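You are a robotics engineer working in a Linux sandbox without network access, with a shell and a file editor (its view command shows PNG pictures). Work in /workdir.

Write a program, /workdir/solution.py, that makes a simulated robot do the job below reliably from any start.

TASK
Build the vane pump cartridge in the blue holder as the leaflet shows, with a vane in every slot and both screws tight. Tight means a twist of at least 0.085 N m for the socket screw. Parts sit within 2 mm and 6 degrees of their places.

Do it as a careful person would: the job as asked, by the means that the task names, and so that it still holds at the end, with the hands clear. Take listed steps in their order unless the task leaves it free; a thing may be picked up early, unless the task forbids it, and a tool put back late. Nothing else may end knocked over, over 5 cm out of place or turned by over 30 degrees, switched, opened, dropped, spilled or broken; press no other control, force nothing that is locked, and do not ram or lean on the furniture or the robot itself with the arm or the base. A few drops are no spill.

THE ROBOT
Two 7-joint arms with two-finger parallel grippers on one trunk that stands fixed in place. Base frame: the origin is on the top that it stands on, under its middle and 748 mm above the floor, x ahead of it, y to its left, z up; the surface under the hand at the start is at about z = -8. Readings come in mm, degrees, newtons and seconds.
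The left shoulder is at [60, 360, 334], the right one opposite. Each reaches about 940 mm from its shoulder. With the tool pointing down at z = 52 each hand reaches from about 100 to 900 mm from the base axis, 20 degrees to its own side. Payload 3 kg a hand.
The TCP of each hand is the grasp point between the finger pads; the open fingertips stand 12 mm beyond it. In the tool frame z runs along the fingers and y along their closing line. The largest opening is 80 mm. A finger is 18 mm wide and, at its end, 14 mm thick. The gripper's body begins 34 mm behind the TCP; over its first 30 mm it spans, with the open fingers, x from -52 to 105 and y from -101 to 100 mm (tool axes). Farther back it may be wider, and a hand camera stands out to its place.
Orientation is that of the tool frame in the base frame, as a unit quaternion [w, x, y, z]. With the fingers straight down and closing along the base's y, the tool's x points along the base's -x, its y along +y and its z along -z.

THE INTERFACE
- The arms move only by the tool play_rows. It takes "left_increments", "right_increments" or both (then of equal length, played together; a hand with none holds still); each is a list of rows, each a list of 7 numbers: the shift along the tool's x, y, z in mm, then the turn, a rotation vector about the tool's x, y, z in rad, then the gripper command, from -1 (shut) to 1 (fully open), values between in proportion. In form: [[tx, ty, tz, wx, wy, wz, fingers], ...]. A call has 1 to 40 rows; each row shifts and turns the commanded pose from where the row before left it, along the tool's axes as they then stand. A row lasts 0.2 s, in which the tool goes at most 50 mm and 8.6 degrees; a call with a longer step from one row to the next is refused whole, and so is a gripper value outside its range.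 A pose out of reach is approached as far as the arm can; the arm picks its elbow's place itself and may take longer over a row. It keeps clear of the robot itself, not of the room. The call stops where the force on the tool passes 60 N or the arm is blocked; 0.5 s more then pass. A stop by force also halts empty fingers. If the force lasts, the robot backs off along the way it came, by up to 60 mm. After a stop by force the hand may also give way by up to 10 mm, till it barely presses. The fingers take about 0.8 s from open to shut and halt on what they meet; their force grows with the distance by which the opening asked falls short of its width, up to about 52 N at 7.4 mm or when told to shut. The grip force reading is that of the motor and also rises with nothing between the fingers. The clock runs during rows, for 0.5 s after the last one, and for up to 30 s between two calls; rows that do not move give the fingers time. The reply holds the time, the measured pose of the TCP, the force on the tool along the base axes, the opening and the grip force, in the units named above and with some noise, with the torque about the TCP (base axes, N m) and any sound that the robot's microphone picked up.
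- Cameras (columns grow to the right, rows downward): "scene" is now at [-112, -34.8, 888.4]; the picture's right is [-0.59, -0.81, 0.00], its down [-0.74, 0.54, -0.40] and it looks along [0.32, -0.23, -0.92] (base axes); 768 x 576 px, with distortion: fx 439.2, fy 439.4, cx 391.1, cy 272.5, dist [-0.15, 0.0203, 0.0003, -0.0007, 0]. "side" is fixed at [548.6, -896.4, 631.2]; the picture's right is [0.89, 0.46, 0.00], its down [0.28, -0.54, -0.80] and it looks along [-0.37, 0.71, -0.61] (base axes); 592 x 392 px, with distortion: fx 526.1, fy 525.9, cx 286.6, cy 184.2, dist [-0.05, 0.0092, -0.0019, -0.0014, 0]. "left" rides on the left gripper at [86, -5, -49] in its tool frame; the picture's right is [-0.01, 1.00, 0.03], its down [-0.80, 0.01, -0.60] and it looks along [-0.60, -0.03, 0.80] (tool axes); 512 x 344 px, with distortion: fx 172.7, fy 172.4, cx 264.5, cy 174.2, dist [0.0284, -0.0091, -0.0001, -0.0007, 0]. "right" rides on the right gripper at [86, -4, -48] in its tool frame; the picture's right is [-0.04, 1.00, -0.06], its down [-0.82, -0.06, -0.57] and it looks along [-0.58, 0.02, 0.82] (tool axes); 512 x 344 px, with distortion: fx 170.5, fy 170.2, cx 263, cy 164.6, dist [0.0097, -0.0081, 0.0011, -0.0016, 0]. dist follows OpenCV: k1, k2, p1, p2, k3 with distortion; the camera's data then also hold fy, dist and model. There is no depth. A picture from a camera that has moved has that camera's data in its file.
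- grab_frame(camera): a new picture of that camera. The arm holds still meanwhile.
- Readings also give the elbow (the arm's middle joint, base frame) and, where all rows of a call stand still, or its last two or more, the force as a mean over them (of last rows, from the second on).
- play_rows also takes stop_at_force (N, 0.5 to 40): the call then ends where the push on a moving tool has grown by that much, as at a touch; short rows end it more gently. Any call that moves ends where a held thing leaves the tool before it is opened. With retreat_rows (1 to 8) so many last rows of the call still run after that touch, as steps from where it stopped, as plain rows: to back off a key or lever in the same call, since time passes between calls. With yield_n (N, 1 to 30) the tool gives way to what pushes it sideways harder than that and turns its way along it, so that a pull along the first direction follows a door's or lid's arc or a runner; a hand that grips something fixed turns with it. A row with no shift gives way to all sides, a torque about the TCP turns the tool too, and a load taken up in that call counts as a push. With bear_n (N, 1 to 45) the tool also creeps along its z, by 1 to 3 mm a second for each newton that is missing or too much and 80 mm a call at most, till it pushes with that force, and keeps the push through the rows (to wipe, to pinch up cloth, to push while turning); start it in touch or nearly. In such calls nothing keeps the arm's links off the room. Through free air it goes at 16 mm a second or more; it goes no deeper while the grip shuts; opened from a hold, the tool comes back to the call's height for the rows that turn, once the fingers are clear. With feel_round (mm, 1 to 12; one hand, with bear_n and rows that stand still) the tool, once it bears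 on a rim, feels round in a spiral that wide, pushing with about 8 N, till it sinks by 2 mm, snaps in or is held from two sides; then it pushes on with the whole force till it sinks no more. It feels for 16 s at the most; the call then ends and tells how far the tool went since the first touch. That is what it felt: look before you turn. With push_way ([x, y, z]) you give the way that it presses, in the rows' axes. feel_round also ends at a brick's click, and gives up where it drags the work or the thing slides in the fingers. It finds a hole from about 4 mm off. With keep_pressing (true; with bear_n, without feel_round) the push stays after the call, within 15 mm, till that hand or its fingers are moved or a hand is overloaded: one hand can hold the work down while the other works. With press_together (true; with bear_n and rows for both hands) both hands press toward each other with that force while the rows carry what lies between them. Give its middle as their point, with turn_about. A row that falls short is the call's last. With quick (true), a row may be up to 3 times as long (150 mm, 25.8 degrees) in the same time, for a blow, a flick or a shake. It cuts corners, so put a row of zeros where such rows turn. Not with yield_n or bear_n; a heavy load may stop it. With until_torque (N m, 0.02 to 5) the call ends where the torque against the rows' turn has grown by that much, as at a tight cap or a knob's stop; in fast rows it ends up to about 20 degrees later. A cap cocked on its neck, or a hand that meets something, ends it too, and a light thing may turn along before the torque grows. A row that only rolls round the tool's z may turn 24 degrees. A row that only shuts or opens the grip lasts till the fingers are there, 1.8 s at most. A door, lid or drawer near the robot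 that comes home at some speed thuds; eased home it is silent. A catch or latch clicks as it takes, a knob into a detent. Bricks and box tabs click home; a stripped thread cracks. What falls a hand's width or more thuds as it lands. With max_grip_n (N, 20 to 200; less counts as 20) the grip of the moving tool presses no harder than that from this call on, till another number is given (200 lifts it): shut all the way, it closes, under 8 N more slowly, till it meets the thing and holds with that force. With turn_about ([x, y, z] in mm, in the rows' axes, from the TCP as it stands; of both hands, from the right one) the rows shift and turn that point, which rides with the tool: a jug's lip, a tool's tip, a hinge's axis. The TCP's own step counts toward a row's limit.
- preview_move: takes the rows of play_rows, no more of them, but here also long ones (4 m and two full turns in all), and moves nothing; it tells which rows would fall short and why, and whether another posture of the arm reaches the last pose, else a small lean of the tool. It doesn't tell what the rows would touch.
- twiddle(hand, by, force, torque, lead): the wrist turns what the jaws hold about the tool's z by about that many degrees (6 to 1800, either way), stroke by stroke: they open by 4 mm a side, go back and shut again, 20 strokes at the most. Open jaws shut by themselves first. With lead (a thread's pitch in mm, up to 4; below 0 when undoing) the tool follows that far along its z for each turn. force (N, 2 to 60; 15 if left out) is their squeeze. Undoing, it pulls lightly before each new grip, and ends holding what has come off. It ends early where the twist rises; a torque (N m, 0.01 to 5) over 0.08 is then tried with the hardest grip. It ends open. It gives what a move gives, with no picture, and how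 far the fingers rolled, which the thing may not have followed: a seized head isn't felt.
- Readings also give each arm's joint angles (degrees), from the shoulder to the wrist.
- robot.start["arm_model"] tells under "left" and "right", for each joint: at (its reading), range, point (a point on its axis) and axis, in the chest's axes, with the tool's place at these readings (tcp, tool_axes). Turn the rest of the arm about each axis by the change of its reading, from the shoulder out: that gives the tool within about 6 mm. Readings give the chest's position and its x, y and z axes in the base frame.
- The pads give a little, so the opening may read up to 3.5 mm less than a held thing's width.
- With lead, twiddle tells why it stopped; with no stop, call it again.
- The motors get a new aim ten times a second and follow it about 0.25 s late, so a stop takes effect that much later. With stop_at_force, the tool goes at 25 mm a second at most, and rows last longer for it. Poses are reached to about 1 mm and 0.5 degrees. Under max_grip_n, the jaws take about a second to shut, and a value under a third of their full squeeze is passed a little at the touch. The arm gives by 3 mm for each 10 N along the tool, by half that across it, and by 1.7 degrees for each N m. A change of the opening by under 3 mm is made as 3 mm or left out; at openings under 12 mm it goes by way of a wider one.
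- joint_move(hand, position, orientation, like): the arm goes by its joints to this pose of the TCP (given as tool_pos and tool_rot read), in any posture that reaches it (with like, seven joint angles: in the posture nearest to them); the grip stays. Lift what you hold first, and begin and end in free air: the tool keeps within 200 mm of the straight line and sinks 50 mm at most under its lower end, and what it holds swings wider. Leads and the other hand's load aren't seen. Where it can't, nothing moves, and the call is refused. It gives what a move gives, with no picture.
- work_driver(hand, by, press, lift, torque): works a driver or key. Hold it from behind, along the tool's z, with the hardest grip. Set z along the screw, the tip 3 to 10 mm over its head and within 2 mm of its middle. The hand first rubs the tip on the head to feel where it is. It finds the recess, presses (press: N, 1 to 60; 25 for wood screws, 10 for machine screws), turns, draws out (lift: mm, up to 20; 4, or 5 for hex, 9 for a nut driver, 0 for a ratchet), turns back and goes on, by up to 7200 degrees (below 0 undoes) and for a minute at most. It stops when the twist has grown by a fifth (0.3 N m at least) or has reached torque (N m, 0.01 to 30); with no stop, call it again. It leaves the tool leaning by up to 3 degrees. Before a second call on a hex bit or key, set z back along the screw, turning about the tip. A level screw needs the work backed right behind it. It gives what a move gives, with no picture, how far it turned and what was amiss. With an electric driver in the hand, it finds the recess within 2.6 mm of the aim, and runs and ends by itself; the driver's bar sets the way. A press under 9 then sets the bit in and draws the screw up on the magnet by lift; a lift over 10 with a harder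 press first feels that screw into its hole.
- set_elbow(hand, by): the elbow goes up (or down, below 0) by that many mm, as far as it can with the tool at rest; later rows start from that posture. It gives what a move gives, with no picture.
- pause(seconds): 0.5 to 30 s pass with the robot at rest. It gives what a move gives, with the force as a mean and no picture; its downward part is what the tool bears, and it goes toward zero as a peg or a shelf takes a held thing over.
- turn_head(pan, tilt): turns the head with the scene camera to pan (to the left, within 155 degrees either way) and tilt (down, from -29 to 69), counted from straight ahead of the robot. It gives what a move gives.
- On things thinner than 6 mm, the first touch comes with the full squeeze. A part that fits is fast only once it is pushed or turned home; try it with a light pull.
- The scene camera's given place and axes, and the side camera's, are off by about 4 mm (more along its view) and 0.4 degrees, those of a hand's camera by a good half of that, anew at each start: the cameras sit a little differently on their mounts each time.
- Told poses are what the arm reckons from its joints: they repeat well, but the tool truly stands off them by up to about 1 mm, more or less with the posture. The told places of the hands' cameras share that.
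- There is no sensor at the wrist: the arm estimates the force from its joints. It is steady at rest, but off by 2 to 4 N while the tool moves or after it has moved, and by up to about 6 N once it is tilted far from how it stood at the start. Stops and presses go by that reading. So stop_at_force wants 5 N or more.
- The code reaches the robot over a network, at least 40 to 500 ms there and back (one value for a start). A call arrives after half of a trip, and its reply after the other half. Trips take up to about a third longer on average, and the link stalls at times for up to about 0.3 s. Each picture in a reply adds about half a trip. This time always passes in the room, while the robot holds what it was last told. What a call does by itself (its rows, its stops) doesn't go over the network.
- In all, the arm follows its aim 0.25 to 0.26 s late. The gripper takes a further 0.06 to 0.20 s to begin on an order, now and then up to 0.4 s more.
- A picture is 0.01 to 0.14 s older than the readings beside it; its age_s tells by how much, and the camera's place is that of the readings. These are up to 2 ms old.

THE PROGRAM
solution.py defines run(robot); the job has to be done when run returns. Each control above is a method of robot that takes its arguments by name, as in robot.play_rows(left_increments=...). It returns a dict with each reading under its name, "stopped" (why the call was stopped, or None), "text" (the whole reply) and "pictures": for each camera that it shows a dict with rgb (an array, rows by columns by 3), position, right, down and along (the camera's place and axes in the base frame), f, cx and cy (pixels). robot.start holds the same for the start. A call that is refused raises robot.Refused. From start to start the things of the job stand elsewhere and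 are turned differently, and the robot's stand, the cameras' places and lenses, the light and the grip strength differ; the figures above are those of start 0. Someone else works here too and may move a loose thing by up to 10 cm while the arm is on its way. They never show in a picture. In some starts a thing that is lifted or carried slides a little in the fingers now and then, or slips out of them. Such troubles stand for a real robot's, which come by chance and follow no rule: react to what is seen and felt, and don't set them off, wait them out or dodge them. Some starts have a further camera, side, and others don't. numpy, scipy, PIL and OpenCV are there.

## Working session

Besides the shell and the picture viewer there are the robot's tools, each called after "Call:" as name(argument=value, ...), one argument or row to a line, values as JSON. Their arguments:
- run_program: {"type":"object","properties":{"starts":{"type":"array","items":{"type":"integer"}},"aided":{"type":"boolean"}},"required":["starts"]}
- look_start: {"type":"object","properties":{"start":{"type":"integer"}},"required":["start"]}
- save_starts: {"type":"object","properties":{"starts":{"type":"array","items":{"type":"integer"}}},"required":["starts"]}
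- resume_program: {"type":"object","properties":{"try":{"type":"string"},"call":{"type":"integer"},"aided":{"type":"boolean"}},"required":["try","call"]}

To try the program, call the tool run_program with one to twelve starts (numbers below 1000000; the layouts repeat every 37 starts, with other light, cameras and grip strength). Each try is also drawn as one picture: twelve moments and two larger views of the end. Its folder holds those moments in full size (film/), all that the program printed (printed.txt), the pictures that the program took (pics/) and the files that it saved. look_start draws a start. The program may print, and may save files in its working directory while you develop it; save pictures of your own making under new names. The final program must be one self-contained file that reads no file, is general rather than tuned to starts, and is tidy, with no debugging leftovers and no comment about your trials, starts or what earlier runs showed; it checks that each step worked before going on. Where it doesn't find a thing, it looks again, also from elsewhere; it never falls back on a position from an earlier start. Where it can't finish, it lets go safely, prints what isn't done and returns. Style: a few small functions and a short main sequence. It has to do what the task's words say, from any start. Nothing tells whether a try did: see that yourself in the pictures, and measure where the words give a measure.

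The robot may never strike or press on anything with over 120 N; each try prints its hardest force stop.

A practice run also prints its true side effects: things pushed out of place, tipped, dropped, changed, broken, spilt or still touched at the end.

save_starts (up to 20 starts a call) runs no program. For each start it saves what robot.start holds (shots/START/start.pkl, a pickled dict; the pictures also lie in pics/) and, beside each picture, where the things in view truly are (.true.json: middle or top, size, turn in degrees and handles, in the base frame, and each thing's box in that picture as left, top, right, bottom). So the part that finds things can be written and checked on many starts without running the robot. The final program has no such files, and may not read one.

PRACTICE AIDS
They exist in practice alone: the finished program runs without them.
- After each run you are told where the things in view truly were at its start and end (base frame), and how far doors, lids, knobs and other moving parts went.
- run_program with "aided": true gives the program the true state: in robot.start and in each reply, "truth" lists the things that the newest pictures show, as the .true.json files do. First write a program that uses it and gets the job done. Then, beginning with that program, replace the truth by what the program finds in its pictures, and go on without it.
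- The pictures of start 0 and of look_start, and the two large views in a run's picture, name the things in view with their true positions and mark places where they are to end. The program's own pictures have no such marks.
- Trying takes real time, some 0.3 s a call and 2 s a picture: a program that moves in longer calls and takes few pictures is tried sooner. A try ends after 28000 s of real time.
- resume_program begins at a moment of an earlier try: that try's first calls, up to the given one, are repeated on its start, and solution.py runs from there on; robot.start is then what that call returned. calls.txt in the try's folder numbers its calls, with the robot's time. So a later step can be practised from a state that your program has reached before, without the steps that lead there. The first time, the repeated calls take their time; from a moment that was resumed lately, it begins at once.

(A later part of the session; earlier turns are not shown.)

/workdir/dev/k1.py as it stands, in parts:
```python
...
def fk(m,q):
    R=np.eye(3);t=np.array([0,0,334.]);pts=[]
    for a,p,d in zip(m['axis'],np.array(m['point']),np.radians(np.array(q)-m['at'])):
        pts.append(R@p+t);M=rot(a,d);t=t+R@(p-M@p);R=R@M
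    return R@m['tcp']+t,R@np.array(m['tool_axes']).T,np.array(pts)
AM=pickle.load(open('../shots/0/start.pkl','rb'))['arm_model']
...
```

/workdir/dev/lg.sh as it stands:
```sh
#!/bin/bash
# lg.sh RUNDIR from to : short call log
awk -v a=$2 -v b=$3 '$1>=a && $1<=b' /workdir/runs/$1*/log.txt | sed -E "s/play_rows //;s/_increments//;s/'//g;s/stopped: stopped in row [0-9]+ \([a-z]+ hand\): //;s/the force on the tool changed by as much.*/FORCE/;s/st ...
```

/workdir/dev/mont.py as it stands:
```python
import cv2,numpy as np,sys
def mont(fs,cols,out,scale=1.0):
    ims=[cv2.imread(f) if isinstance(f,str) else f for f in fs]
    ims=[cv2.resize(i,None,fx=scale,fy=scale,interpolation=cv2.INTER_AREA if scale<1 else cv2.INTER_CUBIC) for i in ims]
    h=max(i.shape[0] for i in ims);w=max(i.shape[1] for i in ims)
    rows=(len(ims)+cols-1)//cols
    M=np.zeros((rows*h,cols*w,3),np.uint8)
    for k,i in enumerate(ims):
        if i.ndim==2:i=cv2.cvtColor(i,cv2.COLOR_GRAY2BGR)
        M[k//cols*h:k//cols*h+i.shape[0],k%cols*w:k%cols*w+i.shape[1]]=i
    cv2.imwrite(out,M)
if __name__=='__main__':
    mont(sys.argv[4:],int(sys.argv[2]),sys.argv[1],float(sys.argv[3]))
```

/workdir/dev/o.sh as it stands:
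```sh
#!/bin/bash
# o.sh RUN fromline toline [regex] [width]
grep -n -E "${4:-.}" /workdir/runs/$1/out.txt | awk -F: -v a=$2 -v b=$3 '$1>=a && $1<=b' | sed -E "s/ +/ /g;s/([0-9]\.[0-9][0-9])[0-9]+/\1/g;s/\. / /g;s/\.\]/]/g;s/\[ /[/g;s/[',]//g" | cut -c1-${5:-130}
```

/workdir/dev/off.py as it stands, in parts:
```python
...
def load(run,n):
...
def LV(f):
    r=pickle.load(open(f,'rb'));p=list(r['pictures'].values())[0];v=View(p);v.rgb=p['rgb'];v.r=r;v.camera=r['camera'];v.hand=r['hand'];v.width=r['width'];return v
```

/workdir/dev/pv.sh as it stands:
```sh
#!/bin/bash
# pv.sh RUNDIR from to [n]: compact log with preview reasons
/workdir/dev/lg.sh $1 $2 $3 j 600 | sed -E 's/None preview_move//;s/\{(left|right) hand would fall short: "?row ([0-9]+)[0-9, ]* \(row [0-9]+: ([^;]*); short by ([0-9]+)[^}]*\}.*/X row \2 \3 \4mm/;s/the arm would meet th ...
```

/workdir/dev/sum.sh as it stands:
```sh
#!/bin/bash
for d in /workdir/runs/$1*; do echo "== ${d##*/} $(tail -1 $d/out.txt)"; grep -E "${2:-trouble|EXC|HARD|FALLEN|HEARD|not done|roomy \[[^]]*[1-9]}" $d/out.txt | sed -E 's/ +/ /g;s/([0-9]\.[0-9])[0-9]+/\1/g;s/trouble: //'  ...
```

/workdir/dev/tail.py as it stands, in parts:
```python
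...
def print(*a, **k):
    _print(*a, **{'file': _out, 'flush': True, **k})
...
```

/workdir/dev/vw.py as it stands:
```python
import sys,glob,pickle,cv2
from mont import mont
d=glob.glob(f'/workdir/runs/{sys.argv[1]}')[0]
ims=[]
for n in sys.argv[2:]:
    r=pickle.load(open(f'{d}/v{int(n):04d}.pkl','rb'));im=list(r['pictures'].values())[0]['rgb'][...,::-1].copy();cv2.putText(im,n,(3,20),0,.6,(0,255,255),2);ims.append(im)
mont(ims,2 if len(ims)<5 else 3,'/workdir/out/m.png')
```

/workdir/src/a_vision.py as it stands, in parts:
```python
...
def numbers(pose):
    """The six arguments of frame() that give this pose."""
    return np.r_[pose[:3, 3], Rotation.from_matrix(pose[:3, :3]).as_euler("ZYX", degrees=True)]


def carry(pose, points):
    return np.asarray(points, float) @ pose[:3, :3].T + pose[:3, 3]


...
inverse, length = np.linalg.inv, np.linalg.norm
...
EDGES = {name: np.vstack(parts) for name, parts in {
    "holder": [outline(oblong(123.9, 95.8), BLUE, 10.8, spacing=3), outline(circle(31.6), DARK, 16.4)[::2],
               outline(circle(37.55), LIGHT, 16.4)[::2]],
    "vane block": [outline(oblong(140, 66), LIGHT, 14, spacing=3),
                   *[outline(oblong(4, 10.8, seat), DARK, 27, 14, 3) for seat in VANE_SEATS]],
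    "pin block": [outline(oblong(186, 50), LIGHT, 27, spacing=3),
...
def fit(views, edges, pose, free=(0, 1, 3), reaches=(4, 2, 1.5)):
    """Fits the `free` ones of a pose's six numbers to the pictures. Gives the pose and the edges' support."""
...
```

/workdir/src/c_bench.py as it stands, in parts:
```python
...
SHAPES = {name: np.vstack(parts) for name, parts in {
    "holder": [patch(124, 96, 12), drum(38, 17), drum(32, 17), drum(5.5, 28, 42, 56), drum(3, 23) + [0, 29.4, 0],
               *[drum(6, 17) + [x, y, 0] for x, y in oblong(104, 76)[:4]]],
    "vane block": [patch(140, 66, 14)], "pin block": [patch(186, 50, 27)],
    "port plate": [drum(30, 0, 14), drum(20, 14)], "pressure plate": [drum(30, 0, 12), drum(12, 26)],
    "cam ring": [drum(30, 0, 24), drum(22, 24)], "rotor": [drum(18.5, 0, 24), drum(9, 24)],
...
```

Call:
run_program(
  starts=[74,96,102,86,104,83,75,81,95,97,99,108],
  aided=true,
)

```text
start 74: the program ran to its end; ended at 1471 s after 699 calls; force stops 0; side effects: none; picture: runs/049_start74/film.png
truly, at the start (base frame, mm): notched port plate middle [58.0, -137.0, -1.0], turned 154.0 degrees; slotted rotor middle [173.0, -261.0, 4.0], turned 164.0 degrees; cam ring middle [218.0, -117.0, 4.0], turned 91.0 degrees; hubbed pressure plate middle [459.0, -220.0, 5.0], turned 108.0 degrees; vane middle [250.0, -468.0, 9.0], turned -103.0 degrees; vane middle [285.0, -476.0, 9.0], turned -103.0 degrees; vane middle [320.0, -484.0, 9.0], turned -103.0 degrees; vane middle [355.0, -492.0, 9.0], turned -103.0 degrees; vane middle [328.0, -449.0, 9.0], turned -107.0 degrees; vane middle [363.0, -457.0, 9.0], turned -103.0 degrees; dowel pin middle [399.0, -278.0, 20.0], turned -7.0 degrees; dowel pin middle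 [423.0, -301.0, 20.0], turned 116.0 degrees; socket screw middle [447.0, -325.0, 22.0], turned -147.0 degrees; socket screw middle [471.0, -349.0, 22.0], turned 71.0 degrees; leaflet middle [525.0, 1.0, 127.0], turned -50.0 degrees; t-handle hex key middle [504.0, -381.0, 39.0], turned 45.0 degrees
truly, at the end (base frame, mm): notched port plate middle [275.0, -218.0, 11.0], turned -52.0 degrees; slotted rotor middle [276.0, -218.0, 30.0], turned 128.0 degrees; cam ring middle [276.0, -218.0, 30.0], turned 128.0 degrees; hubbed pressure plate middle [276.0, -218.0, 55.0], turned 128.0 degrees; vane middle [283.0, -205.0, 30.0], turned 62.0 degrees; vane middle [279.0, -231.0, 30.0], turned 105.0 degrees; vane middle [264.0, -211.0, 30.0], turned -30.0 degrees; vane middle [269.0, -230.0, 30.0], turned 60.0 degrees; vane middle [288.0, -225.0, 30.0], turned -29.0 degrees; vane middle [262.0, -222.0, 30.0], turned -165.0 degrees; socket screw middle [260.0, -198.0, 34.0], turned -53.0 degrees; socket screw middle [291.0, -237.0, 34.0], turned 77.0 degrees

start 96: the program ran to its end; ended at 1454 s after 696 calls; force stops 0; side effects: none; picture: runs/049_start96/film.png
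truly, at the start (base frame, mm): notched port plate middle [158.0, -28.0, 5.0], turned -69.0 degrees; slotted rotor middle [163.0, 131.0, 10.0], turned 118.0 degrees; cam ring middle [346.0, -163.0, 10.0], turned 75.0 degrees; hubbed pressure plate middle [298.0, -29.0, 11.0], turned -164.0 degrees; vane middle [224.0, -400.0, 15.0], turned -171.0 degrees; vane middle [230.0, -435.0, 15.0], turned -171.0 degrees; vane middle [236.0, -471.0, 15.0], turned -171.0 degrees; vane middle [242.0, -506.0, 15.0], turned -171.0 degrees; vane middle [260.0, -394.0, 15.0], turned -171.0 degrees; vane middle [266.0, -430.0, 15.0], turned 10.0 degrees; vane middle [271.0, -465.0, 15.0], turned -171.0 degrees; vane middle [277.0, -501.0, 15.0], turned -171.0 degrees; dowel pin middle [422.0, -328.0, 26.0], turned 134.0 degrees; dowel pin middle [408.0, -359.0, 26.0], turned 65.0 degrees; socket screw middle [394.0, -390.0, 28.0], turned -146.0 degrees; socket screw middle [380.0, -421.0, 28.0], turned -73.0 degrees
truly, at the end (base frame, mm): notched port plate middle [227.0, -190.0, 17.0], turned -84.0 degrees; slotted rotor middle [228.0, -190.0, 36.0], turned 95.0 degrees; cam ring middle [227.0, -190.0, 36.0], turned 96.0 degrees; hubbed pressure plate middle [298.0, -29.0, 11.0], turned -164.0 degrees; vane middle [239.0, -513.0, 15.0], turned 177.0 degrees; vane middle [236.0, -549.0, 15.0], turned 177.0 degrees; vane middle [221.0, -178.0, 36.0], turned -63.0 degrees; vane middle [240.0, -184.0, 36.0], turned -153.0 degrees; vane middle [274.0, -515.0, 15.0], turned 177.0 degrees; vane middle [234.0, -203.0, 36.0], turned 116.0 degrees; vane middle [232.0, -177.0, 36.0], turned -108.0 degrees; vane middle [241.0, -195.0, 36.0], turned 162.0 degrees; dowel pin middle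 [247.0, -207.0, 33.0], turned -63.0 degrees; dowel pin middle [209.0, -174.0, 33.0], turned -11.0 degrees; socket screw middle [397.0, -392.0, 28.0], turned -144.0 degrees; socket screw middle [385.0, -423.0, 28.0], turned -71.0 degrees

start 102: the program ran to its end; ended at 698 s after 417 calls; force stops 0; side effects: none; picture: runs/049_start102/film.png
truly, at the start (base frame, mm): notched port plate middle [404.0, -259.0, 6.0], turned -110.0 degrees; slotted rotor middle [133.0, 87.0, 11.0], turned 18.0 degrees; cam ring middle [164.0, -39.0, 11.0], turned 76.0 degrees; hubbed pressure plate middle [377.0, -92.0, 12.0], turned 78.0 degrees; vane middle [132.0, -160.0, 16.0], turned -165.0 degrees; vane middle [142.0, -195.0, 16.0], turned -165.0 degrees; vane middle [151.0, -230.0, 16.0], turned -165.0 degrees; vane middle [161.0, -265.0, 16.0], turned -165.0 degrees; vane middle [167.0, -151.0, 16.0], turned -165.0 degrees; vane middle [176.0, -186.0, 16.0], turned 16.0 degrees; vane middle [186.0, -220.0, 16.0], turned -165.0 degrees; vane middle [195.0, -255.0, 16.0], turned -165.0 degrees; dowel pin middle [272.0, -309.0, 27.0], turned -103.0 degrees; dowel pin middle [291.0, -338.0, 27.0], turned 17.0 degrees; socket screw middle [309.0, -367.0, 29.0], turned 163.0 degrees; socket screw middle [327.0, -396.0, 29.0], turned 157.0 degrees
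truly, at the end (base frame, mm): notched port plate middle [261.0, -160.0, 18.0], turned -95.0 degrees; slotted rotor middle [261.0, -159.0, 37.0], turned 85.0 degrees; cam ring middle [262.0, -160.0, 37.0], turned 85.0 degrees; hubbed pressure plate middle [377.0, -92.0, 12.0], turned 78.0 degrees; vane middle [183.0, -50.0, 16.0], turned 159.0 degrees; vane middle [170.0, -84.0, 16.0], turned 159.0 degrees; vane middle [157.0, -116.0, 16.0], turned 159.0 degrees; vane middle [276.0, -155.0, 37.0], turned -163.0 degrees; vane middle [217.0, -63.0, 16.0], turned 155.0 degrees; vane middle [203.0, -96.0, 16.0], turned -21.0 degrees; vane middle [191.0, -130.0, 16.0], turned 159.0 degrees; vane middle [186.0, -193.0, 0.0], turned 110.0 degrees; dowel pin middle [246.0, -140.0, 34.0], turned -98.0 degrees; dowel pin middle [277.0, -180.0, 34.0], turned 146.0 degrees; socket screw middle [309.0, -366.0, 29.0], turned 163.0 degrees; socket screw middle [327.0, -395.0, 29.0], turned 157.0 degrees

start 86: the program ran to its end; ended at 4952 s after 2510 calls; force stops 0; side effects: none; picture: runs/049_start86/film.png
truly, at the start (base frame, mm): notched port plate middle [153.0, 0.0, 2.0], turned 59.0 degrees; slotted rotor middle [201.0, -268.0, 7.0], turned -31.0 degrees; cam ring middle [-86.0, -77.0, 7.0], turned 135.0 degrees; hubbed pressure plate middle [136.0, -162.0, 8.0], turned 86.0 degrees; vane middle [412.0, -282.0, 12.0], turned -124.0 degrees; vane middle [442.0, -302.0, 12.0], turned -124.0 degrees; vane middle [471.0, -323.0, 12.0], turned -124.0 degrees; vane middle [501.0, -343.0, 12.0], turned -124.0 degrees; vane middle [432.0, -252.0, 12.0], turned -124.0 degrees; vane middle [462.0, -273.0, 12.0], turned -124.0 degrees; vane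 middle [492.0, -293.0, 12.0], turned -124.0 degrees; vane middle [521.0, -313.0, 12.0], turned -124.0 degrees; dowel pin middle [475.0, -78.0, 23.0], turned 156.0 degrees; dowel pin middle [489.0, -109.0, 23.0], turned 11.0 degrees; socket screw middle [502.0, -141.0, 26.0], turned -59.0 degrees; socket screw middle [516.0, -172.0, 26.0], turned 47.0 degrees
truly, at the end (base frame, mm): notched port plate middle [309.0, -152.0, 14.0], turned -41.0 degrees; slotted rotor middle [309.0, -152.0, 33.0], turned -41.0 degrees; cam ring middle [309.0, -151.0, 33.0], turned 138.0 degrees; hubbed pressure plate middle [295.0, 25.0, 8.0], turned 156.0 degrees; vane middle [296.0, -158.0, 33.0], turned -153.0 degrees; vane middle [304.0, -166.0, 33.0], turned -108.0 degrees; vane middle [322.0, -145.0, 33.0], turned -153.0 degrees; vane middle [470.0, -368.0, 12.0], turned -128.0 degrees; vane middle [264.0, -145.0, 9.0], turned -3.0 degrees; vane middle [315.0, -164.0, 33.0], turned -63.0 degrees; vane middle [303.0, -139.0, 33.0], turned -63.0 degrees; vane middle [314.0, -138.0, 33.0], turned -108.0 degrees; dowel pin middle [334.0, -151.0, 30.0], turned 103.0 degrees; dowel pin middle [283.0, -152.0, 30.0], turned -83.0 degrees; socket screw middle [502.0, -140.0, 26.0], turned -59.0 degrees; socket screw middle [516.0, -172.0, 26.0], turned 47.0 degrees

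start 104: the program ran to its end; ended at 1354 s after 616 calls; force stops 0; side effects: none; picture: runs/049_start104/film.png
truly, at the start (base frame, mm): notched port plate middle [327.0, 122.0, -1.0], turned -28.0 degrees; slotted rotor middle [203.0, 20.0, 4.0], turned -103.0 degrees; cam ring middle [391.0, -77.0, 4.0], turned 111.0 degrees; hubbed pressure plate middle [80.0, 201.0, 5.0], turned -147.0 degrees; vane middle [113.0, -129.0, 9.0], turned 153.0 degrees; vane middle [97.0, -162.0, 9.0], turned 153.0 degrees; vane middle [80.0, -194.0, 9.0], turned 153.0 degrees; vane middle [64.0, -226.0, 9.0], turned 153.0 degrees; vane middle [145.0, -146.0, 9.0], turned 153.0 degrees; vane middle [129.0, -178.0, 9.0], turned 153.0 degrees; vane middle [112.0, -210.0, 9.0], turned 153.0 degrees; vane middle [96.0, -242.0, 9.0], turned 153.0 degrees; dowel pin middle [339.0, -226.0, 20.0], turned -26.0 degrees; dowel pin middle [328.0, -258.0, 20.0], turned 173.0 degrees; socket screw middle [316.0, -290.0, 22.0], turned 44.0 degrees; socket screw middle [305.0, -322.0, 22.0], turned 1.0 degrees
truly, at the end (base frame, mm): notched port plate middle [229.0, -78.0, 11.0], turned -91.0 degrees; slotted rotor middle [229.0, -79.0, 30.0], turned -90.0 degrees; cam ring middle [229.0, -79.0, 30.0], turned 90.0 degrees; hubbed pressure plate middle [229.0, -79.0, 55.0], turned -90.0 degrees; vane middle [216.0, -73.0, 30.0], turned 157.0 degrees; vane middle [234.0, -91.0, 30.0], turned -67.0 degrees; vane middle [224.0, -66.0, 30.0], turned -68.0 degrees; vane middle [215.0, -84.0, 30.0], turned 22.0 degrees; vane middle [241.0, -84.0, 30.0], turned 157.0 degrees; vane middle [242.0, -73.0, 30.0], turned -158.0 degrees; vane middle [234.0, -66.0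, 30.0], turned -113.0 degrees; vane middle [224.0, -91.0, 30.0], turned 68.0 degrees; dowel pin middle [212.0, -60.0, 27.0], turned 74.0 degrees; dowel pin middle [246.0, -97.0, 27.0], turned -140.0 degrees; socket screw middle [229.0, -103.0, 34.0], turned 97.0 degrees; socket screw middle [229.0, -54.0, 34.0], turned -8.0 degrees

start 83: the program ran to its end; ended at 731 s after 410 calls; force stops 0; side effects: none; picture: runs/049_start83/film.png
truly, at the start (base frame, mm): notched port plate middle [352.0, -104.0, 3.0], turned 140.0 degrees; slotted rotor middle [113.0, -20.0, 8.0], turned -129.0 degrees; cam ring middle [206.0, -161.0, 8.0], turned -74.0 degrees; hubbed pressure plate middle [287.0, -40.0, 9.0], turned 68.0 degrees; vane middle [382.0, -334.0, 13.0], turned -94.0 degrees; vane middle [418.0, -337.0, 13.0], turned -94.0 degrees; vane middle [454.0, -339.0, 13.0], turned -94.0 degrees; vane middle [490.0, -342.0, 13.0], turned -94.0 degrees; vane middle [385.0, -298.0, 13.0], turned -94.0 degrees; vane middle [421.0, -301.0, 13.0], turned -94.0 degrees; vane middle [457.0, -304.0, 13.0], turned -94.0 degrees; vane middle [492.0, -306.0, 13.0], turned -94.0 degrees; dowel pin middle [421.0, -142.0, 24.0], turned -30.0 degrees; dowel pin middle [449.0, -161.0, 24.0], turned 44.0 degrees; socket screw middle [477.0, -180.0, 26.0], turned -117.0 degrees; socket screw middle [505.0, -199.0, 26.0], turned -179.0 degrees
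truly, at the end (base frame, mm): notched port plate middle [316.0, -194.0, 15.0], turned -41.0 degrees; slotted rotor middle [316.0, -194.0, 34.0], turned -41.0 degrees; cam ring middle [316.0, -194.0, 34.0], turned -41.0 degrees; hubbed pressure plate middle [287.0, -40.0, 9.0], turned 68.0 degrees; vane middle [382.0, -334.0, 13.0], turned -94.0 degrees; vane middle [418.0, -337.0, 13.0], turned -94.0 degrees; vane middle [195.0, 24.0, 1.0], turned 0.0 degrees; vane middle [330.0, -187.0, 34.0], turned -154.0 degrees; vane middle [385.0, -298.0, 13.0], turned -94.0 degrees; vane middle [421.0, -301.0, 13.0], turned -94.0 degrees; vane middle [456.0, -304.0, 13.0], turned -94.0 degrees; vane middle [492.0, -306.0, 13.0], turned -94.0 degrees; dowel pin middle [342.0, -193.0, 31.0], turned -113.0 degrees; dowel pin middle [291.0, -195.0, 31.0], turned -52.0 degrees; socket screw middle [477.0, -181.0, 26.0], turned -116.0 degrees; socket screw middle [505.0, -200.0, 26.0], turned -178.0 degrees

start 75: the program ran to its end; ended at 1289 s after 593 calls; force stops 0; side effects: none; picture: runs/049_start75/film.png
truly, at the start (base frame, mm): notched port plate middle [202.0, -96.0, 5.0], turned 118.0 degrees; slotted rotor middle [187.0, -245.0, 9.0], turned 111.0 degrees; cam ring middle [385.0, -9.0, 10.0], turned -96.0 degrees; hubbed pressure plate middle [236.0, 72.0, 11.0], turned 113.0 degrees; vane middle [219.0, -338.0, 14.0], turned 25.0 degrees; vane middle [236.0, -370.0, 14.0], turned -153.0 degrees; vane middle [252.0, -402.0, 14.0], turned -153.0 degrees; vane middle [269.0, -434.0, 14.0], turned -153.0 degrees; vane middle [251.0, -322.0, 14.0], turned -153.0 degrees; vane middle [268.0, -354.0, 14.0], turned 24.0 degrees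; vane middle [284.0, -385.0, 14.0], turned -153.0 degrees; vane middle [301.0, -417.0, 14.0], turned -153.0 degrees; dowel pin middle [453.0, -244.0, 26.0], turned 49.0 degrees; dowel pin middle [445.0, -277.0, 26.0], turned 167.0 degrees; socket screw middle [437.0, -310.0, 28.0], turned 176.0 degrees; socket screw middle [429.0, -343.0, 28.0], turned 24.0 degrees
truly, at the end (base frame, mm): notched port plate middle [328.0, -158.0, 17.0], turned -85.0 degrees; slotted rotor middle [328.0, -159.0, 35.0], turned -175.0 degrees; cam ring middle [329.0, -158.0, 36.0], turned -86.0 degrees; hubbed pressure plate middle [328.0, -158.0, 61.0], turned 94.0 degrees; vane middle [344.0, -163.0, 35.0], turned -18.0 degrees; vane middle [322.0, -146.0, 35.0], turned -63.0 degrees; vane middle [324.0, -172.0, 35.0], turned -108.0 degrees; vane middle [333.0, -145.0, 35.0], turned -107.0 degrees; vane middle [315.0, -154.0, 35.0], turned 162.0 degrees; vane middle [335.0, -170.0, 35.0], turned 117.0 degrees; vane middle [315.0, -166.0, 35.0], turned -151.0 degrees; vane middle [342.0, -151.0, 35.0], turned -153.0 degrees; dowel pin middle [310.0, -141.0, 33.0], turned -100.0 degrees; socket screw middle [330.0, -183.0, 40.0], turned 155.0 degrees; socket screw middle [326.0, -133.0, 40.0], turned 0.0 degrees

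start 81: the program ran to its end; ended at 1319 s after 561 calls; force stops 0; side effects: none; picture: runs/049_start81/film.png
truly, at the start (base frame, mm): notched port plate middle [194.0, -257.0, 2.0], turned 23.0 degrees; slotted rotor middle [65.0, -135.0, 7.0], turned -98.0 degrees; cam ring middle [225.0, 4.0, 7.0], turned -160.0 degrees; hubbed pressure plate middle [167.0, -106.0, 8.0], turned -105.0 degrees; vane middle [305.0, -382.0, 12.0], turned -129.0 degrees; vane middle [334.0, -404.0, 12.0], turned -127.0 degrees; vane middle [363.0, -425.0, 12.0], turned -127.0 degrees; vane middle [392.0, -447.0, 12.0], turned -127.0 degrees; vane middle [326.0, -353.0, 12.0], turned -127.0 degrees; vane middle [355.0, -375.0, 12.0], turned -127.0 degrees; vane middle [384.0, -396.0, 12.0], turned -127.0 degrees; vane middle [413.0, -418.0, 12.0], turned -127.0 degrees; dowel pin middle [433.0, -129.0, 23.0], turned -14.0 degrees; dowel pin middle [464.0, -141.0, 23.0], turned -176.0 degrees; socket screw middle [496.0, -154.0, 26.0], turned -98.0 degrees; socket screw middle [527.0, -167.0, 26.0], turned -24.0 degrees
truly, at the end (base frame, mm): notched port plate middle [325.0, -180.0, 14.0], turned -41.0 degrees; slotted rotor middle [325.0, -180.0, 33.0], turned -129.0 degrees; cam ring middle [325.0, -180.0, 33.0], turned 140.0 degrees; hubbed pressure plate middle [325.0, -180.0, 58.0], turned -40.0 degrees; vane middle [312.0, -187.0, 33.0], turned -154.0 degrees; vane middle [331.0, -192.0, 33.0], turned -63.0 degrees; vane middle [338.0, -173.0, 33.0], turned -153.0 degrees; vane middle [330.0, -164.0, 33.0], turned -109.0 degrees; vane middle [311.0, -176.0, 33.0], turned 161.0 degrees; vane middle [321.0, -194.0, 33.0], turned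 -108.0 degrees; vane middle [318.0, -167.0, 33.0], turned -64.0 degrees; vane middle [338.0, -184.0, 33.0], turned 161.0 degrees; dowel pin middle [350.0, -179.0, 30.0], turned -37.0 degrees; dowel pin middle [300.0, -181.0, 30.0], turned 165.0 degrees; socket screw middle [343.0, -196.0, 37.0], turned -159.0 degrees; socket screw middle [306.0, -164.0, 37.0], turned 94.0 degrees

start 95: the program ran to its end; ended at 1287 s after 570 calls; force stops 1, the hardest at 60 N; side effects: none; picture: runs/049_start95/film.png
truly, at the start (base frame, mm): notched port plate middle [214.0, 133.0, -1.0], turned -138.0 degrees; slotted rotor middle [91.0, -62.0, 3.0], turned -161.0 degrees; cam ring middle [359.0, 272.0, 4.0], turned -73.0 degrees; hubbed pressure plate middle [430.0, 59.0, 5.0], turned -58.0 degrees; vane middle [223.0, -155.0, 8.0], turned 179.0 degrees; vane middle [223.0, -191.0, 8.0], turned 179.0 degrees; vane middle [222.0, -227.0, 8.0], turned 179.0 degrees; vane middle [221.0, -263.0, 8.0], turned 179.0 degrees; vane middle [259.0, -156.0, 8.0], turned 179.0 degrees; vane middle [259.0, -192.0, 8.0], turned 179.0 degrees; vane middle [258.0, -228.0, 8.0], turned 180.0 degrees; vane middle [257.0, -264.0, 8.0], turned 180.0 degrees; dowel pin middle [402.0, -80.0, 20.0], turned 162.0 degrees; dowel pin middle [400.0, -114.0, 20.0], turned 174.0 degrees; socket screw middle [399.0, -148.0, 22.0], turned 149.0 degrees; socket screw middle [397.0, -182.0, 22.0], turned -69.0 degrees
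truly, at the end (base frame, mm): notched port plate middle [280.0, -41.0, 11.0], turned -85.0 degrees; slotted rotor middle [281.0, -41.0, 29.0], turned 4.0 degrees; cam ring middle [281.0, -41.0, 30.0], turned -85.0 degrees; hubbed pressure plate middle [281.0, -42.0, 55.0], turned -84.0 degrees; vane middle [267.0, -36.0, 29.0], turned 160.0 degrees; vane middle [287.0, -54.0, 29.0], turned -64.0 degrees; vane middle [268.0, -48.0, 29.0], turned -154.0 degrees; vane middle [294.0, -35.0, 29.0], turned -154.0 degrees; vane middle [295.0, -46.0, 29.0], turned 161.0 degrees; vane middle [275.0, -29.0, 29.0], turned -64.0 degrees; vane middle [286.0, -28.0, 29.0], turned -109.0 degrees; vane middle [276.0, -55.0, 29.0], turned -109.0 degrees; dowel pin middle [262.0, -25.0, 27.0], turned -131.0 degrees; dowel pin middle [300.0, -58.0, 27.0], turned -177.0 degrees; socket screw middle [279.0, -17.0, 34.0], turned 110.0 degrees; socket screw middle [283.0, -66.0, 34.0], turned -120.0 degrees

start 97: the program ran to its end; ended at 1420 s after 625 calls; force stops 0; side effects: none; picture: runs/049_start97/film.png
truly, at the start (base frame, mm): notched port plate middle [407.0, -75.0, 0.0], turned -140.0 degrees; slotted rotor middle [224.0, 201.0, 5.0], turned -99.0 degrees; cam ring middle [326.0, 144.0, 5.0], turned -136.0 degrees; hubbed pressure plate middle [371.0, 367.0, 6.0], turned 51.0 degrees; vane middle [155.0, -151.0, 10.0], turned 176.0 degrees; vane middle [153.0, -187.0, 10.0], turned 176.0 degrees; vane middle [150.0, -222.0, 10.0], turned 176.0 degrees; vane middle [148.0, -258.0, 10.0], turned 176.0 degrees; vane middle [191.0, -153.0, 10.0], turned 176.0 degrees; vane middle [189.0, -189.0, 10.0], turned 176.0 degrees; vane middle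 [186.0, -225.0, 10.0], turned 176.0 degrees; vane middle [184.0, -261.0, 10.0], turned 176.0 degrees; dowel pin middle [381.0, -137.0, 21.0], turned -125.0 degrees; dowel pin middle [370.0, -169.0, 21.0], turned -168.0 degrees; socket screw middle [359.0, -201.0, 24.0], turned -104.0 degrees; socket screw middle [348.0, -234.0, 24.0], turned -54.0 degrees
truly, at the end (base frame, mm): notched port plate middle [252.0, 8.0, 12.0], turned -96.0 degrees; slotted rotor middle [252.0, 7.0, 31.0], turned -95.0 degrees; cam ring middle [252.0, 8.0, 31.0], turned -95.0 degrees; hubbed pressure plate middle [252.0, 8.0, 56.0], turned -95.0 degrees; vane middle [239.0, 15.0, 31.0], turned 152.0 degrees; vane middle [256.0, -6.0, 31.0], turned -74.0 degrees; vane middle [239.0, 3.0, 31.0], turned -163.0 degrees; vane middle [259.0, 20.0, 31.0], turned -118.0 degrees; vane middle [265.0, 1.0, 31.0], turned 152.0 degrees; vane middle [266.0, 12.0, 31.0], turned -163.0 degrees; vane middle [246.0, -4.0, 31.0], turned -118.0 degrees; vane middle [248.0, 21.0, 31.0], turned -74.0 degrees; dowel pin middle [237.0, 28.0, 28.0], turned -66.0 degrees; dowel pin middle [268.0, -12.0, 28.0], turned -160.0 degrees; socket screw middle [255.0, 32.0, 36.0], turned -100.0 degrees; socket screw middle [250.0, -17.0, 36.0], turned -100.0 degrees

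start 99: the program ran to its end; ended at 986 s after 515 calls; force stops 0; side effects: none; picture: runs/049_start99/film.png
truly, at the start (base frame, mm): notched port plate middle [277.0, 185.0, -2.0], turned 147.0 degrees; slotted rotor middle [201.0, 66.0, 3.0], turned -107.0 degrees; cam ring middle [396.0, -73.0, 3.0], turned 147.0 degrees; hubbed pressure plate middle [390.0, 77.0, 4.0], turned -10.0 degrees; vane middle [116.0, -143.0, 8.0], turned 155.0 degrees; vane middle [101.0, -175.0, 8.0], turned 155.0 degrees; vane middle [86.0, -208.0, 8.0], turned 155.0 degrees; vane middle [149.0, -158.0, 8.0], turned 155.0 degrees; vane middle [134.0, -191.0, 8.0], turned 155.0 degrees; vane middle [118.0, -223.0, 8.0], turned 155.0 degrees; vane middle [103.0, -256.0, 8.0], turned -25.0 degrees; dowel pin middle [306.0, -213.0, 19.0], turned 40.0 degrees; dowel pin middle [324.0, -242.0, 19.0], turned 133.0 degrees; socket screw middle [342.0, -271.0, 21.0], turned -107.0 degrees; socket screw middle [359.0, -300.0, 21.0], turned -173.0 degrees; leaflet middle [598.0, 55.0, 114.0], turned -92.0 degrees
truly, at the end (base frame, mm): notched port plate middle [273.0, -36.0, 10.0], turned -89.0 degrees; slotted rotor middle [274.0, -36.0, 29.0], turned -89.0 degrees; cam ring middle [273.0, -36.0, 29.0], turned 91.0 degrees; hubbed pressure plate middle [273.0, -36.0, 54.0], turned -89.0 degrees; vane middle [258.0, -30.0, 29.0], turned 159.0 degrees; vane middle [279.0, -49.0, 29.0], turned -67.0 degrees; vane middle [268.0, -23.0, 29.0], turned -66.0 degrees; vane middle [286.0, -41.0, 29.0], turned 159.0 degrees; vane middle [268.0, -49.0, 29.0], turned -111.0 degrees; vane middle [286.0, -30.0, 29.0], turned -156.0 degrees; vane middle [278.0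, -23.0, 29.0], turned 69.0 degrees; socket screw middle [273.0, -11.0, 33.0], turned 179.0 degrees; socket screw middle [273.0, -60.0, 33.0], turned 132.0 degrees

start 108: the program ran to its end; ended at 535 s after 265 calls; force stops 0; side effects: none; picture: runs/049_start108/film.png
truly, at the start (base frame, mm): notched port plate middle [263.0, -403.0, 4.0], turned 20.0 degrees; slotted rotor middle [138.0, -201.0, 9.0], turned -141.0 degrees; cam ring middle [165.0, -102.0, 9.0], turned 169.0 degrees; hubbed pressure plate middle [241.0, -262.0, 10.0], turned -1.0 degrees; vane middle [367.0, -310.0, 14.0], turned -158.0 degrees; vane middle [380.0, -344.0, 14.0], turned -158.0 degrees; vane middle [394.0, -377.0, 14.0], turned -154.0 degrees; vane middle [407.0, -410.0, 14.0], turned -158.0 degrees; vane middle [400.0, -297.0, 14.0], turned -158.0 degrees; vane middle [414.0, -330.0, 14.0], turned -158.0 degrees; vane middle [427.0, -364.0, 14.0], turned 25.0 degrees; vane middle [441.0, -397.0, 14.0], turned -158.0 degrees; dowel pin middle [452.0, -247.0, 25.0], turned 116.0 degrees; dowel pin middle [486.0, -252.0, 25.0], turned 91.0 degrees; socket screw middle [519.0, -256.0, 27.0], turned 35.0 degrees; socket screw middle [553.0, -261.0, 27.0], turned -29.0 degrees
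truly, at the end (base frame, mm): notched port plate middle [322.0, -197.0, 24.0], turned 152.0 degrees; slotted rotor middle [138.0, -201.0, 9.0], turned -141.0 degrees; cam ring middle [165.0, -102.0, 9.0], turned 169.0 degrees; hubbed pressure plate middle [241.0, -262.0, 10.0], turned -1.0 degrees; vane middle [367.0, -310.0, 14.0], turned -158.0 degrees; vane middle [380.0, -344.0, 14.0], turned -158.0 degrees; vane middle [394.0, -377.0, 14.0], turned -154.0 degrees; vane middle [407.0, -410.0, 14.0], turned -158.0 degrees; vane middle [400.0, -297.0, 14.0], turned -158.0 degrees; vane middle [414.0, -330.0, 14.0], turned -158.0 degrees; vane middle [427.0, -364.0, 14.0], turned 25.0 degrees; vane middle [441.0, -397.0, 14.0], turned -158.0 degrees; dowel pin middle [297.0, -205.0, 32.0], turned 127.0 degrees; dowel pin middle [454.0, -251.0, 25.0], turned 53.0 degrees; socket screw middle [522.0, -261.0, 27.0], turned 35.0 degrees; socket screw middle [556.0, -266.0, 27.0], turned -26.0 degrees
```

```bash
cd /workdir; R="trouble|EXC|HARD|FALLEN|not done"; for s in 74 104 75 81 95 97 99; do dev/sum.sh 049_start$s "trouble|EXC|HARD|not done" 100 5; done;  for s in 96 102 83 108; do dev/sum.sh 049_start$s "" 110 12; done
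```

```text
== 049_start74 calls 699 cpu 218
the pressure plate is not where it was
== 049_start104 calls 616 cpu 46
a screw is not yet tight after 0 degrees more
== 049_start75 calls 593 cpu 39
== 049_start81 calls 561 cpu 32
== 049_start95 calls 570 cpu 35
the rotor is not where it was
== 049_start97 calls 625 cpu 50
the key slipped out of the fingers
the left hand was stopped on its way to [250. 90. 400.]
== 049_start99 calls 515 cpu 26
== 049_start96 calls 696 cpu 260
the port plate slipped out of the fingers
FALLEN upturned port plate 84 [141. -21. 0. 152.] sq err [ 0. 0. -0.] 180
FALLEN upturned port plate 104 [141. -21. 0. 152.] sq err [-0. 0. -0.] 180
the upturned port plate slipped out of the fingers
FALLEN upturned port plate 131 [133. -14. 0. 154.] sq err [-0. -1. -0.] 180
FALLEN upturned port plate 151 [133. -14. 0. 154.] sq err [-0. -1. -0.] 180
the upturned port plate slipped out of the fingers
FALLEN upturned port plate 179 [135. -13. 0. 154.] sq err [-2. -2. -0.] 180
FALLEN upturned port plate 200 [135. -13. 0. 154.] sq err [-2. -2. -0.] 180
FALLEN rotor 334 [320. 76. 0. -0.] sq err [-0. -0. -0.] 0
roomy [103. -21. 0. -20.] 20
roomy [19. 5. 0. 0.] 14
== 049_start102 calls 417 cpu 89
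roomy [-95. 40. 0. -40.] 12
 #237 HEARD thud
the vane slipped out of the fingers
FALLEN flat vane 258 [ 187. -194. 0. 21.] sq err [-1. 1. -0.] 90
FALLEN flat vane 280 [ 187. -193. 0. 20.] sq err [-1. 0. -0.] 90
no hand can take the flat vane
FALLEN flat vane 302 [ 187. -193. 0. 20.] sq err [-1. 0. -0.] 90
FALLEN flat vane 324 [ 187. -193. 0. 20.] sq err [-1. 0. -0.] 90
no hand can take the flat vane
FALLEN flat vane 345 [ 187. -194. 0. 20.] sq err [-1. 1. -0.] 90
FALLEN flat vane 367 [ 186. -193. 0. 20.] sq err [-0. 0. -0.] 90
no hand can take the flat vane
== 049_start83 calls 410 cpu 70
FALLEN rotor 168 [195. 0. 0. -45.] sq err [-1. -0. 0.] 0
the rotor does not go into its place
the vane slipped out of the fingers
FALLEN vane on edge 294 [407. -34. 0. 45.] sq err [-0. -0. 0.] 90
FALLEN vane on edge 314 [407. -34. 0. 45.] sq err [-0. 0. 0.] 90
 #324 HARD the left forearm leant on something, up to 25 N
the left hand was stopped on its way to [370. -54. 253.]
 #338 HARD the left forearm leant on something, up to 66 N
the left hand was stopped on its way to [370. -54. 253.]
 #367 HARD the left forearm leant on something, up to 58 N
the left hand was stopped on its way to [370. -54. 253.]
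 #399 HARD the left forearm leant on something, up to 28 N
== 049_start108 calls 265 cpu 35
the port plate does not go into its place
FALLEN port plate 113 [371. -74. 0. -40.] sq err [-0. -0. 1.] 0
4x the dowel does not go into its place
stopped, as the dowel does not go into its place; not done: dowels, rotor, cam ring, vanes, pressure plate, sc
```

```bash
cd /workdir && dev/o.sh 049_start108 1 50 "." 150 | grep -v "survey.*survey" | sed -E 's/vane :.*(port : \([^)]*\)).*/\1/' | head -44
```

```text
1:survey {holde: (0.47 332 -190 -39) port : (0.48 248 -254 179)
2:survey {holde: (0.47 332 -190 -39) port : (0.48 248 -254 179)
3:survey {holde: (0.47 332 -190 -39) port : (0.48 248 -254 179)
4:#13survey {holde: (0.47 332 -190 -39) port : (0.63 266 -404 19)
5:#22#26#30calib left 0.0 [322.5 -198 -2.8 -39.7] [-1.8 -0.4 -2.5 -0.2 0.3 0.3] 0.67
6:#38#42#46calib right 0.0 [322.6 -196.8 -3.9 -39.9] [0.1 0.1 0.3 -0.1 0.4 0.1] 0.65
7:plan port plate 20.0 (right True [0.0 0.0 150.0 0.0])
8:#53 locate port plate 0.81 0.79 moved [8.1 6 0 0.1]
9: bore 0.86 0.29
10:plan port plate 15.7 (left False [0.0 0.0 -75.0 0.0])
11:#65 locate port plate 0.81 0.85 moved [2.1 -2.5 0 0.6]
12: bore 0.91 0.17
13: held 59.7 [-0.3 -0.1 0.2 0.1]
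14:#75 mark holder 0.65 [0.6 -1.2 0.2]
15: INHAND [-2 -0.8 0.2] 0
16: down 44 [0.1 0.7 12.6 -0.2]
17: down 11 [1.6 0.3 8.1 -0.3]
18: down 11 [1.5 -0.2 8.6 0.1]
19:trouble: the port plate does not go into its place
20: leads (374 -73 0.51) (340 -73 0.42) (262 -369 0.36) (12 31 0.19) (388 -347 0.14)
21:#103#106#109#113 spot (1.59 port plate 371 -74 2 -40 0 1) (1.25 upturned port plate 371 -74 2 140 0 -1) (0.22 upturned port plate 343 -81 2 -115 0 
22: trust 1.99
23:FALLEN port plate 113 [371 -74 0 -40] sq err [-0 -0 1] 0
24:plan port plate 6.2 (left False [0.0 0.0 30.0 0.0])
25:#116 locate port plate 0.82 0.8 moved [1 0.7 0 0.1]
26: bore 0.88 0.28
27: held 59.1 [-0.1 -0 0.3 0.2]
28:#125 mark holder 0.68 [0.7 -0.7 0 ]
29: INHAND [-0.4 -0.4 1 ] 0
30: down 44 [0.4 0 12.7 -0.2]
31: #136 play_rows 6 (left hand): it sank and bears again or is held from two None
32: down 11 [0.7 0.8 7.3 2.1]
33: down 11 [0.8 1 7.3 2.1]
34:#142 mark port plate 0.51 [2 2.1 2.5]
35: TRUE 142 [2.8 0.4] 1.9 9
36:plan dowel 1.6 (left False [0.0 0.0 105.0 0.0])
37:#145 locate pin block 0.46 0.81 moved [-3 1.2 0 0 ]
38: held 4.0 [-0.4 0.2 0 0 ]
39:#155 mark holder 0.59 [-0.1 0.1 -0 ]
40: mark port plate 0.55 [-1.3 -0.5 -0.2]
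41: INHAND [-0.3 -0.8 0.8] 1
42: down 14 [-0.8 0.1 12.6 0.1]
43: press 12 [-0.7 0.5 12 0.1] [-1.8 0.6 12.5]
44: press 19 [-0.7 0.9 11.7 0.1] [-1.7 3.5 20.7]
```

```bash
cd /workdir && dev/lg.sh 049_start108 76 88 j 170 | grep -v preview | sed 's/{stopped: "stopped in//'; grep -h -A3 "down 44" runs/04[589]*/out.txt | grep -E "down 11|play_rows" | sed -E 's/ +/ /g;s/play_rows.*hand\)://' | cut -c1-50 | tr '\n' ';' | cut -c1-1500;  cd dev; python3 vw.py 049_start108 65 75
```

```text
77 165.7 {left: 3} [321.7, -198.0, 87.3] [-1.1, -0.9, -3.5] 59.4 [48.8, 33.2, 16.4, 112.4, -15.7, 36.0, -39.5] {} 
78 167.2 {left: 5, saf: 8} [323.4, -197.1, 73.3] [-0.9, 0.0, -2.4] 59.4 [49.1, 34.8, 15.7, 112.0, -16.3, 34.8, -38.7] {} 
79 168.0 {left: 1} [322.5, -197.6, 73.6] [0.1, 0.2, -2.3] 59.4 [49.2, 34.8, 15.7, 112.0, -16.3, 34.8, -38.7] {} 
80 168.8 {left: 1} [321.8, -198.3, 73.6] [0.5, 0.1, -2.7] 59.4 [49.3, 34.9, 15.7, 112.0, -16.3, 34.8, -38.6] {} 
81 169.6 {left: 1} [322.6, -197.6, 72.1] [0.4, 0.0, -2.4] 59.4 [49.2, 35.0, 15.7, 112.0, -16.4, 34.7, -38.6] {} 
82 170.3 {left: 1} [321.3, -198.0, 73.7] [0.9, 0.1, -2.7] 59.4 [49.3, 34.8, 15.8, 112.0, -16.3, 34.8, -38.5] {} 
83 171.1 {left: 1} [322.4, -197.5, 74.0] [0.7, -0.3, -2.7] 59.4 [49.2, 34.8, 15.8, 112.1, -16.3, 34.8, -38.6] {} 
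84 174.1 {left: 12, saf: 8} [322.8, -198.1, 39.9] [-0.8, -0.5, -2.5] 59.4 [49.7, 39.2, 14.8, 110.5, -17.5, 32.3, -38.4] {} 
85 174.9 {left: 1} [322.3, -198.0, 40.4] [-0.3, -3.0, -2.6] 59.4 [49.7, 39.1, 14.8, 110.7, -17.5, 32.2, -38.4] {} 
86 176.5 {left: 6, saf: 8} [321.8, -199.3, 35.4] [0.4, -5.5, -2.8] 59.1 [50.2, 39.7, 14.5, 110.5, -18.2, 31.4, -38.0]  row 5 (left hand): FORCE
87 177.8 {left: 4, saf: 14} [321.4, -199.0, 35.9] [-0.6, -5.5, -2.1] 59.1 [50.1, 39.6, 14.6, 110.6, -18.1, 31.3, -37.7]  row 4 (left hand): FORCE
88 179.4 {left: 5} [323.0, -196.2, 86.6] [-0.2, -0.4, -3.7] 59.1 [47.9, 33.4, 17.1, 112.2, -15.8, 36.6, -39.5] {} 
 down 11 [ 0.4 -0.2 -0.2 -0. ]; down 11 [-0.2 -0.3 0.2 0.1]; down 11 [-0.1 -0.1 0.1 0.2]; down 11 [ 0.4 -0.2 0.1 0.1]; down 11 [ 0.8 -0.2 9.2 0. ]; down 11 [ 1.3 -0.1 -0.3 0. ]; down 11 [ 0.3 -0.2 -0.1 -0.2]; down 11 [-0. -0. 0.5 0. ]; down 11 [ 0.2 -0.1 -0.2 -0.2]; down 11 [0.4 0.2 0.1 0. ]; down 11 [ 0.6 -0.2 -0.3 -0.1]; down 11 [ 0.3 -0.2 -0. 0.3]; down 11 [-0. 0.1 0. 0.2]; down 11 [-0. 0.3 3. 0.1]; down 11 [-0.1 0.4 2.6 0.1]; down 11 [-0.1 -0.3 -0.2 0.2]; down 11 [ 0.1 -0.1 0.2 -0.2]; down 11 [ 0.2 -0. -0.3 0.2]; down 11 [ 0.1 -0.1 0.1 -0.3]; down 11 [ 0.1 -0. 0.2 0.1]; down 11 [-0.2 0.5 0.1 0. ]; down 11 [ 0.3 -0.1 -0.2 0. ]; down 11 [-0.7 -0.4 0.4 0.1]; down 11 [ 1.6 0.3 8.1 -0.3]; down 11 [ 1.5 -0.2 8.6 0.1]; #136  it sank and bears again, or is held from tw; down 11 [0.7 0.8 7.3 2.1]; down 11 [0.8 1. 7.3 2.1]; down 11 [-0.1 0.3 -0.3 0.1]; down 11 [ 0.6 -0.2 0.2 0.4]; down 11 [ 0.2 0. 2.9 -0.1]; down 11 [ 0.2 0.1 0. -0.1]; down 11 [-0.2 -0.1 0.1 -0.1]; down 11 [ 0. -0. -0.3 -0.1]; down 11 [ 0. 0.1 -0. -0.1]; down 11 [ 0.6 -0.4 0.7 0.4]; down 11 [ 0.1 -0.6 -0.1 -0. ]; down 11 [0.1 0. 3.4 0. ]; down 11 [-0.2 -0.5 0.1 0. ];
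```

View /workdir/out/m.png

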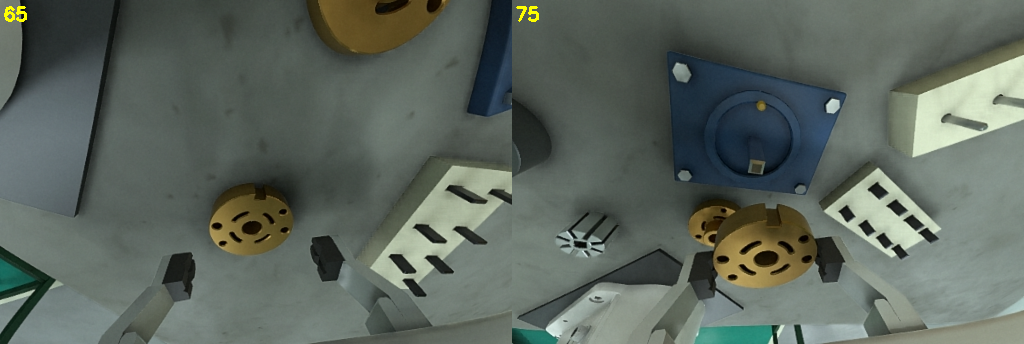

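```bash
cd /workdir/dev && cat > t7.py <<'E'
from off import *
import re,collections
res=collections.defaultdict(list)
for d in sorted(glob.glob('../runs/04[89]*')):
    s=open(d+'/out.txt').read()
    for m in re.finditer(r'#(\d+) mark (port plate|rotor|cam ring|pressure plate) ([\d.]+) .*\n TRUE \d+ \[.*\] (\S+) (\d+)',s):
        v=LV(f'{d}/v{int(m[1]):04d}.pkl');k=m[2];P=v.r['things'][k]
        Q,sup=fit([v],EDGES[k],P,range(6),(6,4,2,1.5));x=numbers(inverse(P)@Q)
        top=length(carry(Q-P,SHAPES[k][SHAPES[k][:,2]>10]),axis=1).max()
        res[k].append((round(top,1),round(x[2],1),round(length(x[4:]),1),round(sup,2),float(m[3]),d[-9:],m[4],m[5]))
for k,r in res.items():
    r.sort();print(k,len(r),'min sup',min(x[3] for x in r));[print('  ',*x) for x in r[-3:]]
E
python3 t7.py
```

```text
port plate 23 min sup 0.7
   3.0 -1.6 2.3 0.76 0.76 8_start89 -0.5 0
   3.0 -1.3 3.0 0.83 0.76 _start102 -0.2 0
   11.2 6.7 8.5 0.74 0.51 _start108 1.9 9
rotor 20 min sup 0.65
   3.2 2.8 0.5 0.77 0.78 9_start74 1.1 0
   3.3 2.5 1.7 0.66 0.66 9_start75 1.6 0
   3.4 2.6 0.9 0.68 0.68 9_start97 0.6 0
cam ring 20 min sup 0.48
   1.8 0.8 1.2 0.7 0.69 8_start91 1.3 0
   1.9 -0.8 1.8 0.73 0.72 8_start89 -0.5 0
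   2.6 -1.1 0.4 0.78 0.78 9_start83 0.3 0
pressure plate 15 min sup 0.63
   1.0 0.7 0.6 0.7 0.72 9_start75 1.6 0
   1.3 1.0 0.3 0.72 0.69 8_start91 1.3 0
   1.5 1.2 0.5 0.67 0.65 9_start97 0.6 0
```

```bash
cd /workdir && grep -n "meet" runs/049_start83/out.txt | head -2; dev/pv.sh 049_start83 315 326 12 150 | grep -v " ok"; n=$(grep -n "stopped on its way" runs/049_start97/out.txt | cut -d: -f1); dev/o.sh 049_start97 $((n-7)) $((n+5)) . 120; grep "blocked" runs/049_start97/log.txt | head -1 | cut -c1-300; cd dev; cat > t4.py <<'E'
from k1 import *
import re
for l in open('../runs/049_start83/log.txt'):
    if l.split()[0] in('324','338','367'):
        q=json.loads(re.findall(r'\[(?:[-\d.]+, ){6}[-\d.]+\]',l)[0]);p,R,pts=fk(AM['left'],q);print(p,pts[3],pts[4])
b=load('049_start83',324);print(numbers(b.leaflet_foot));L=b.leaflet;print(L[L[:,2]>L[:,2].max()-1][[0,-1]],numbers(b.right.pose),b.right.elbow,b.right.joints)
E
python3 t4.py
```

```text
97: meet [ 370. -140.  178.   90.  -45.    0.] [ 370. -118.  190.  -90.  -45.    0.]
101: meet [ 370. -140.  178.   90.  -45.    0.] [ 370. -118.  190.  -90.  -45.    0.]
316 517 {right: 26} [400 -40 37] [-0 -1 1] 15 [32 23 8 141 -12 15 6] 
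317 518 {right: 3} [400 -41 24] [0 -0 1] 15 [33 25 7 141 -13 14 8] 
318 521 {right: 9 saf: 10} [400 -40 7] [0 -1 2] 15 [34 28 6 140 -14 12 8] {stopped: "stopped in row 9 (right hand): FORCE
319 522 {right: 3} [400 -40 7] [0 -1 1] 2 [34 28 6 140 -14 12 8] 
320 523 {right: 3} [400 -42 42] [0 0 0] 2 [31 22 9 142 -12 16 7] 
322 527 {right: 16} [368 -140 177] [-0 1 2] 2 [40 -13 -14 162 80 37 -135] 
324 530 {left: 28} [383 238 620] [0 0 0] 70 [80 -51 -28 113 -29 100 23] {the arm was blocked (forearm on something outside)
326 534 {left: 16} [249 90 399] [0 0 -0] 70 [76 -44 -16 146 -11 77 66] 
208: #591 work_driver the twist has grown 0.0
209: driven [257 29.7 133.6 -71.3 -1.9 -0.7]
210: TRUE 594 [0.7 0.4] 0.6 0
211:#598 locate pin block 0.83 0.87 moved [-0.3 0.3 0 0.1]
212: #606 play_rows 6 (left hand): it sank and bears again or is held from two None
213: down 22 [3.5 1.2 0.9 -0.9]
214: top 1.02
215:trouble: the left hand was stopped on its way to [250 90 400]
216:survey {vane : (0.79 178 -212 -87) pin b: (0.56 360 -206 -108)}
217:calls 625 cpu 50
[384.1 239.  619.5] [ 64.1 566.2 587.3] [288.8 327.1 803.3]
[378.2 255.  619.6] [ 63.5 572.5 582.1] [285.3 338.7 806.6]
[372.7 266.4 621.5] [ 64.  573.7 581. ] [284.  345.2 812.6]
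[502.1 -21.9  -5.  -25.5   0.    0. ]
[[355.2 206.7 275. ]
 [754.1  16.7 275. ]] [ 368.9 -140.2  177.2   90.   -45.2   -0.1] [78.9, -372.0, 659.9] [40.2, -13.0, -14.8, 162.9, 80.8, 37.2, -135.7]
```

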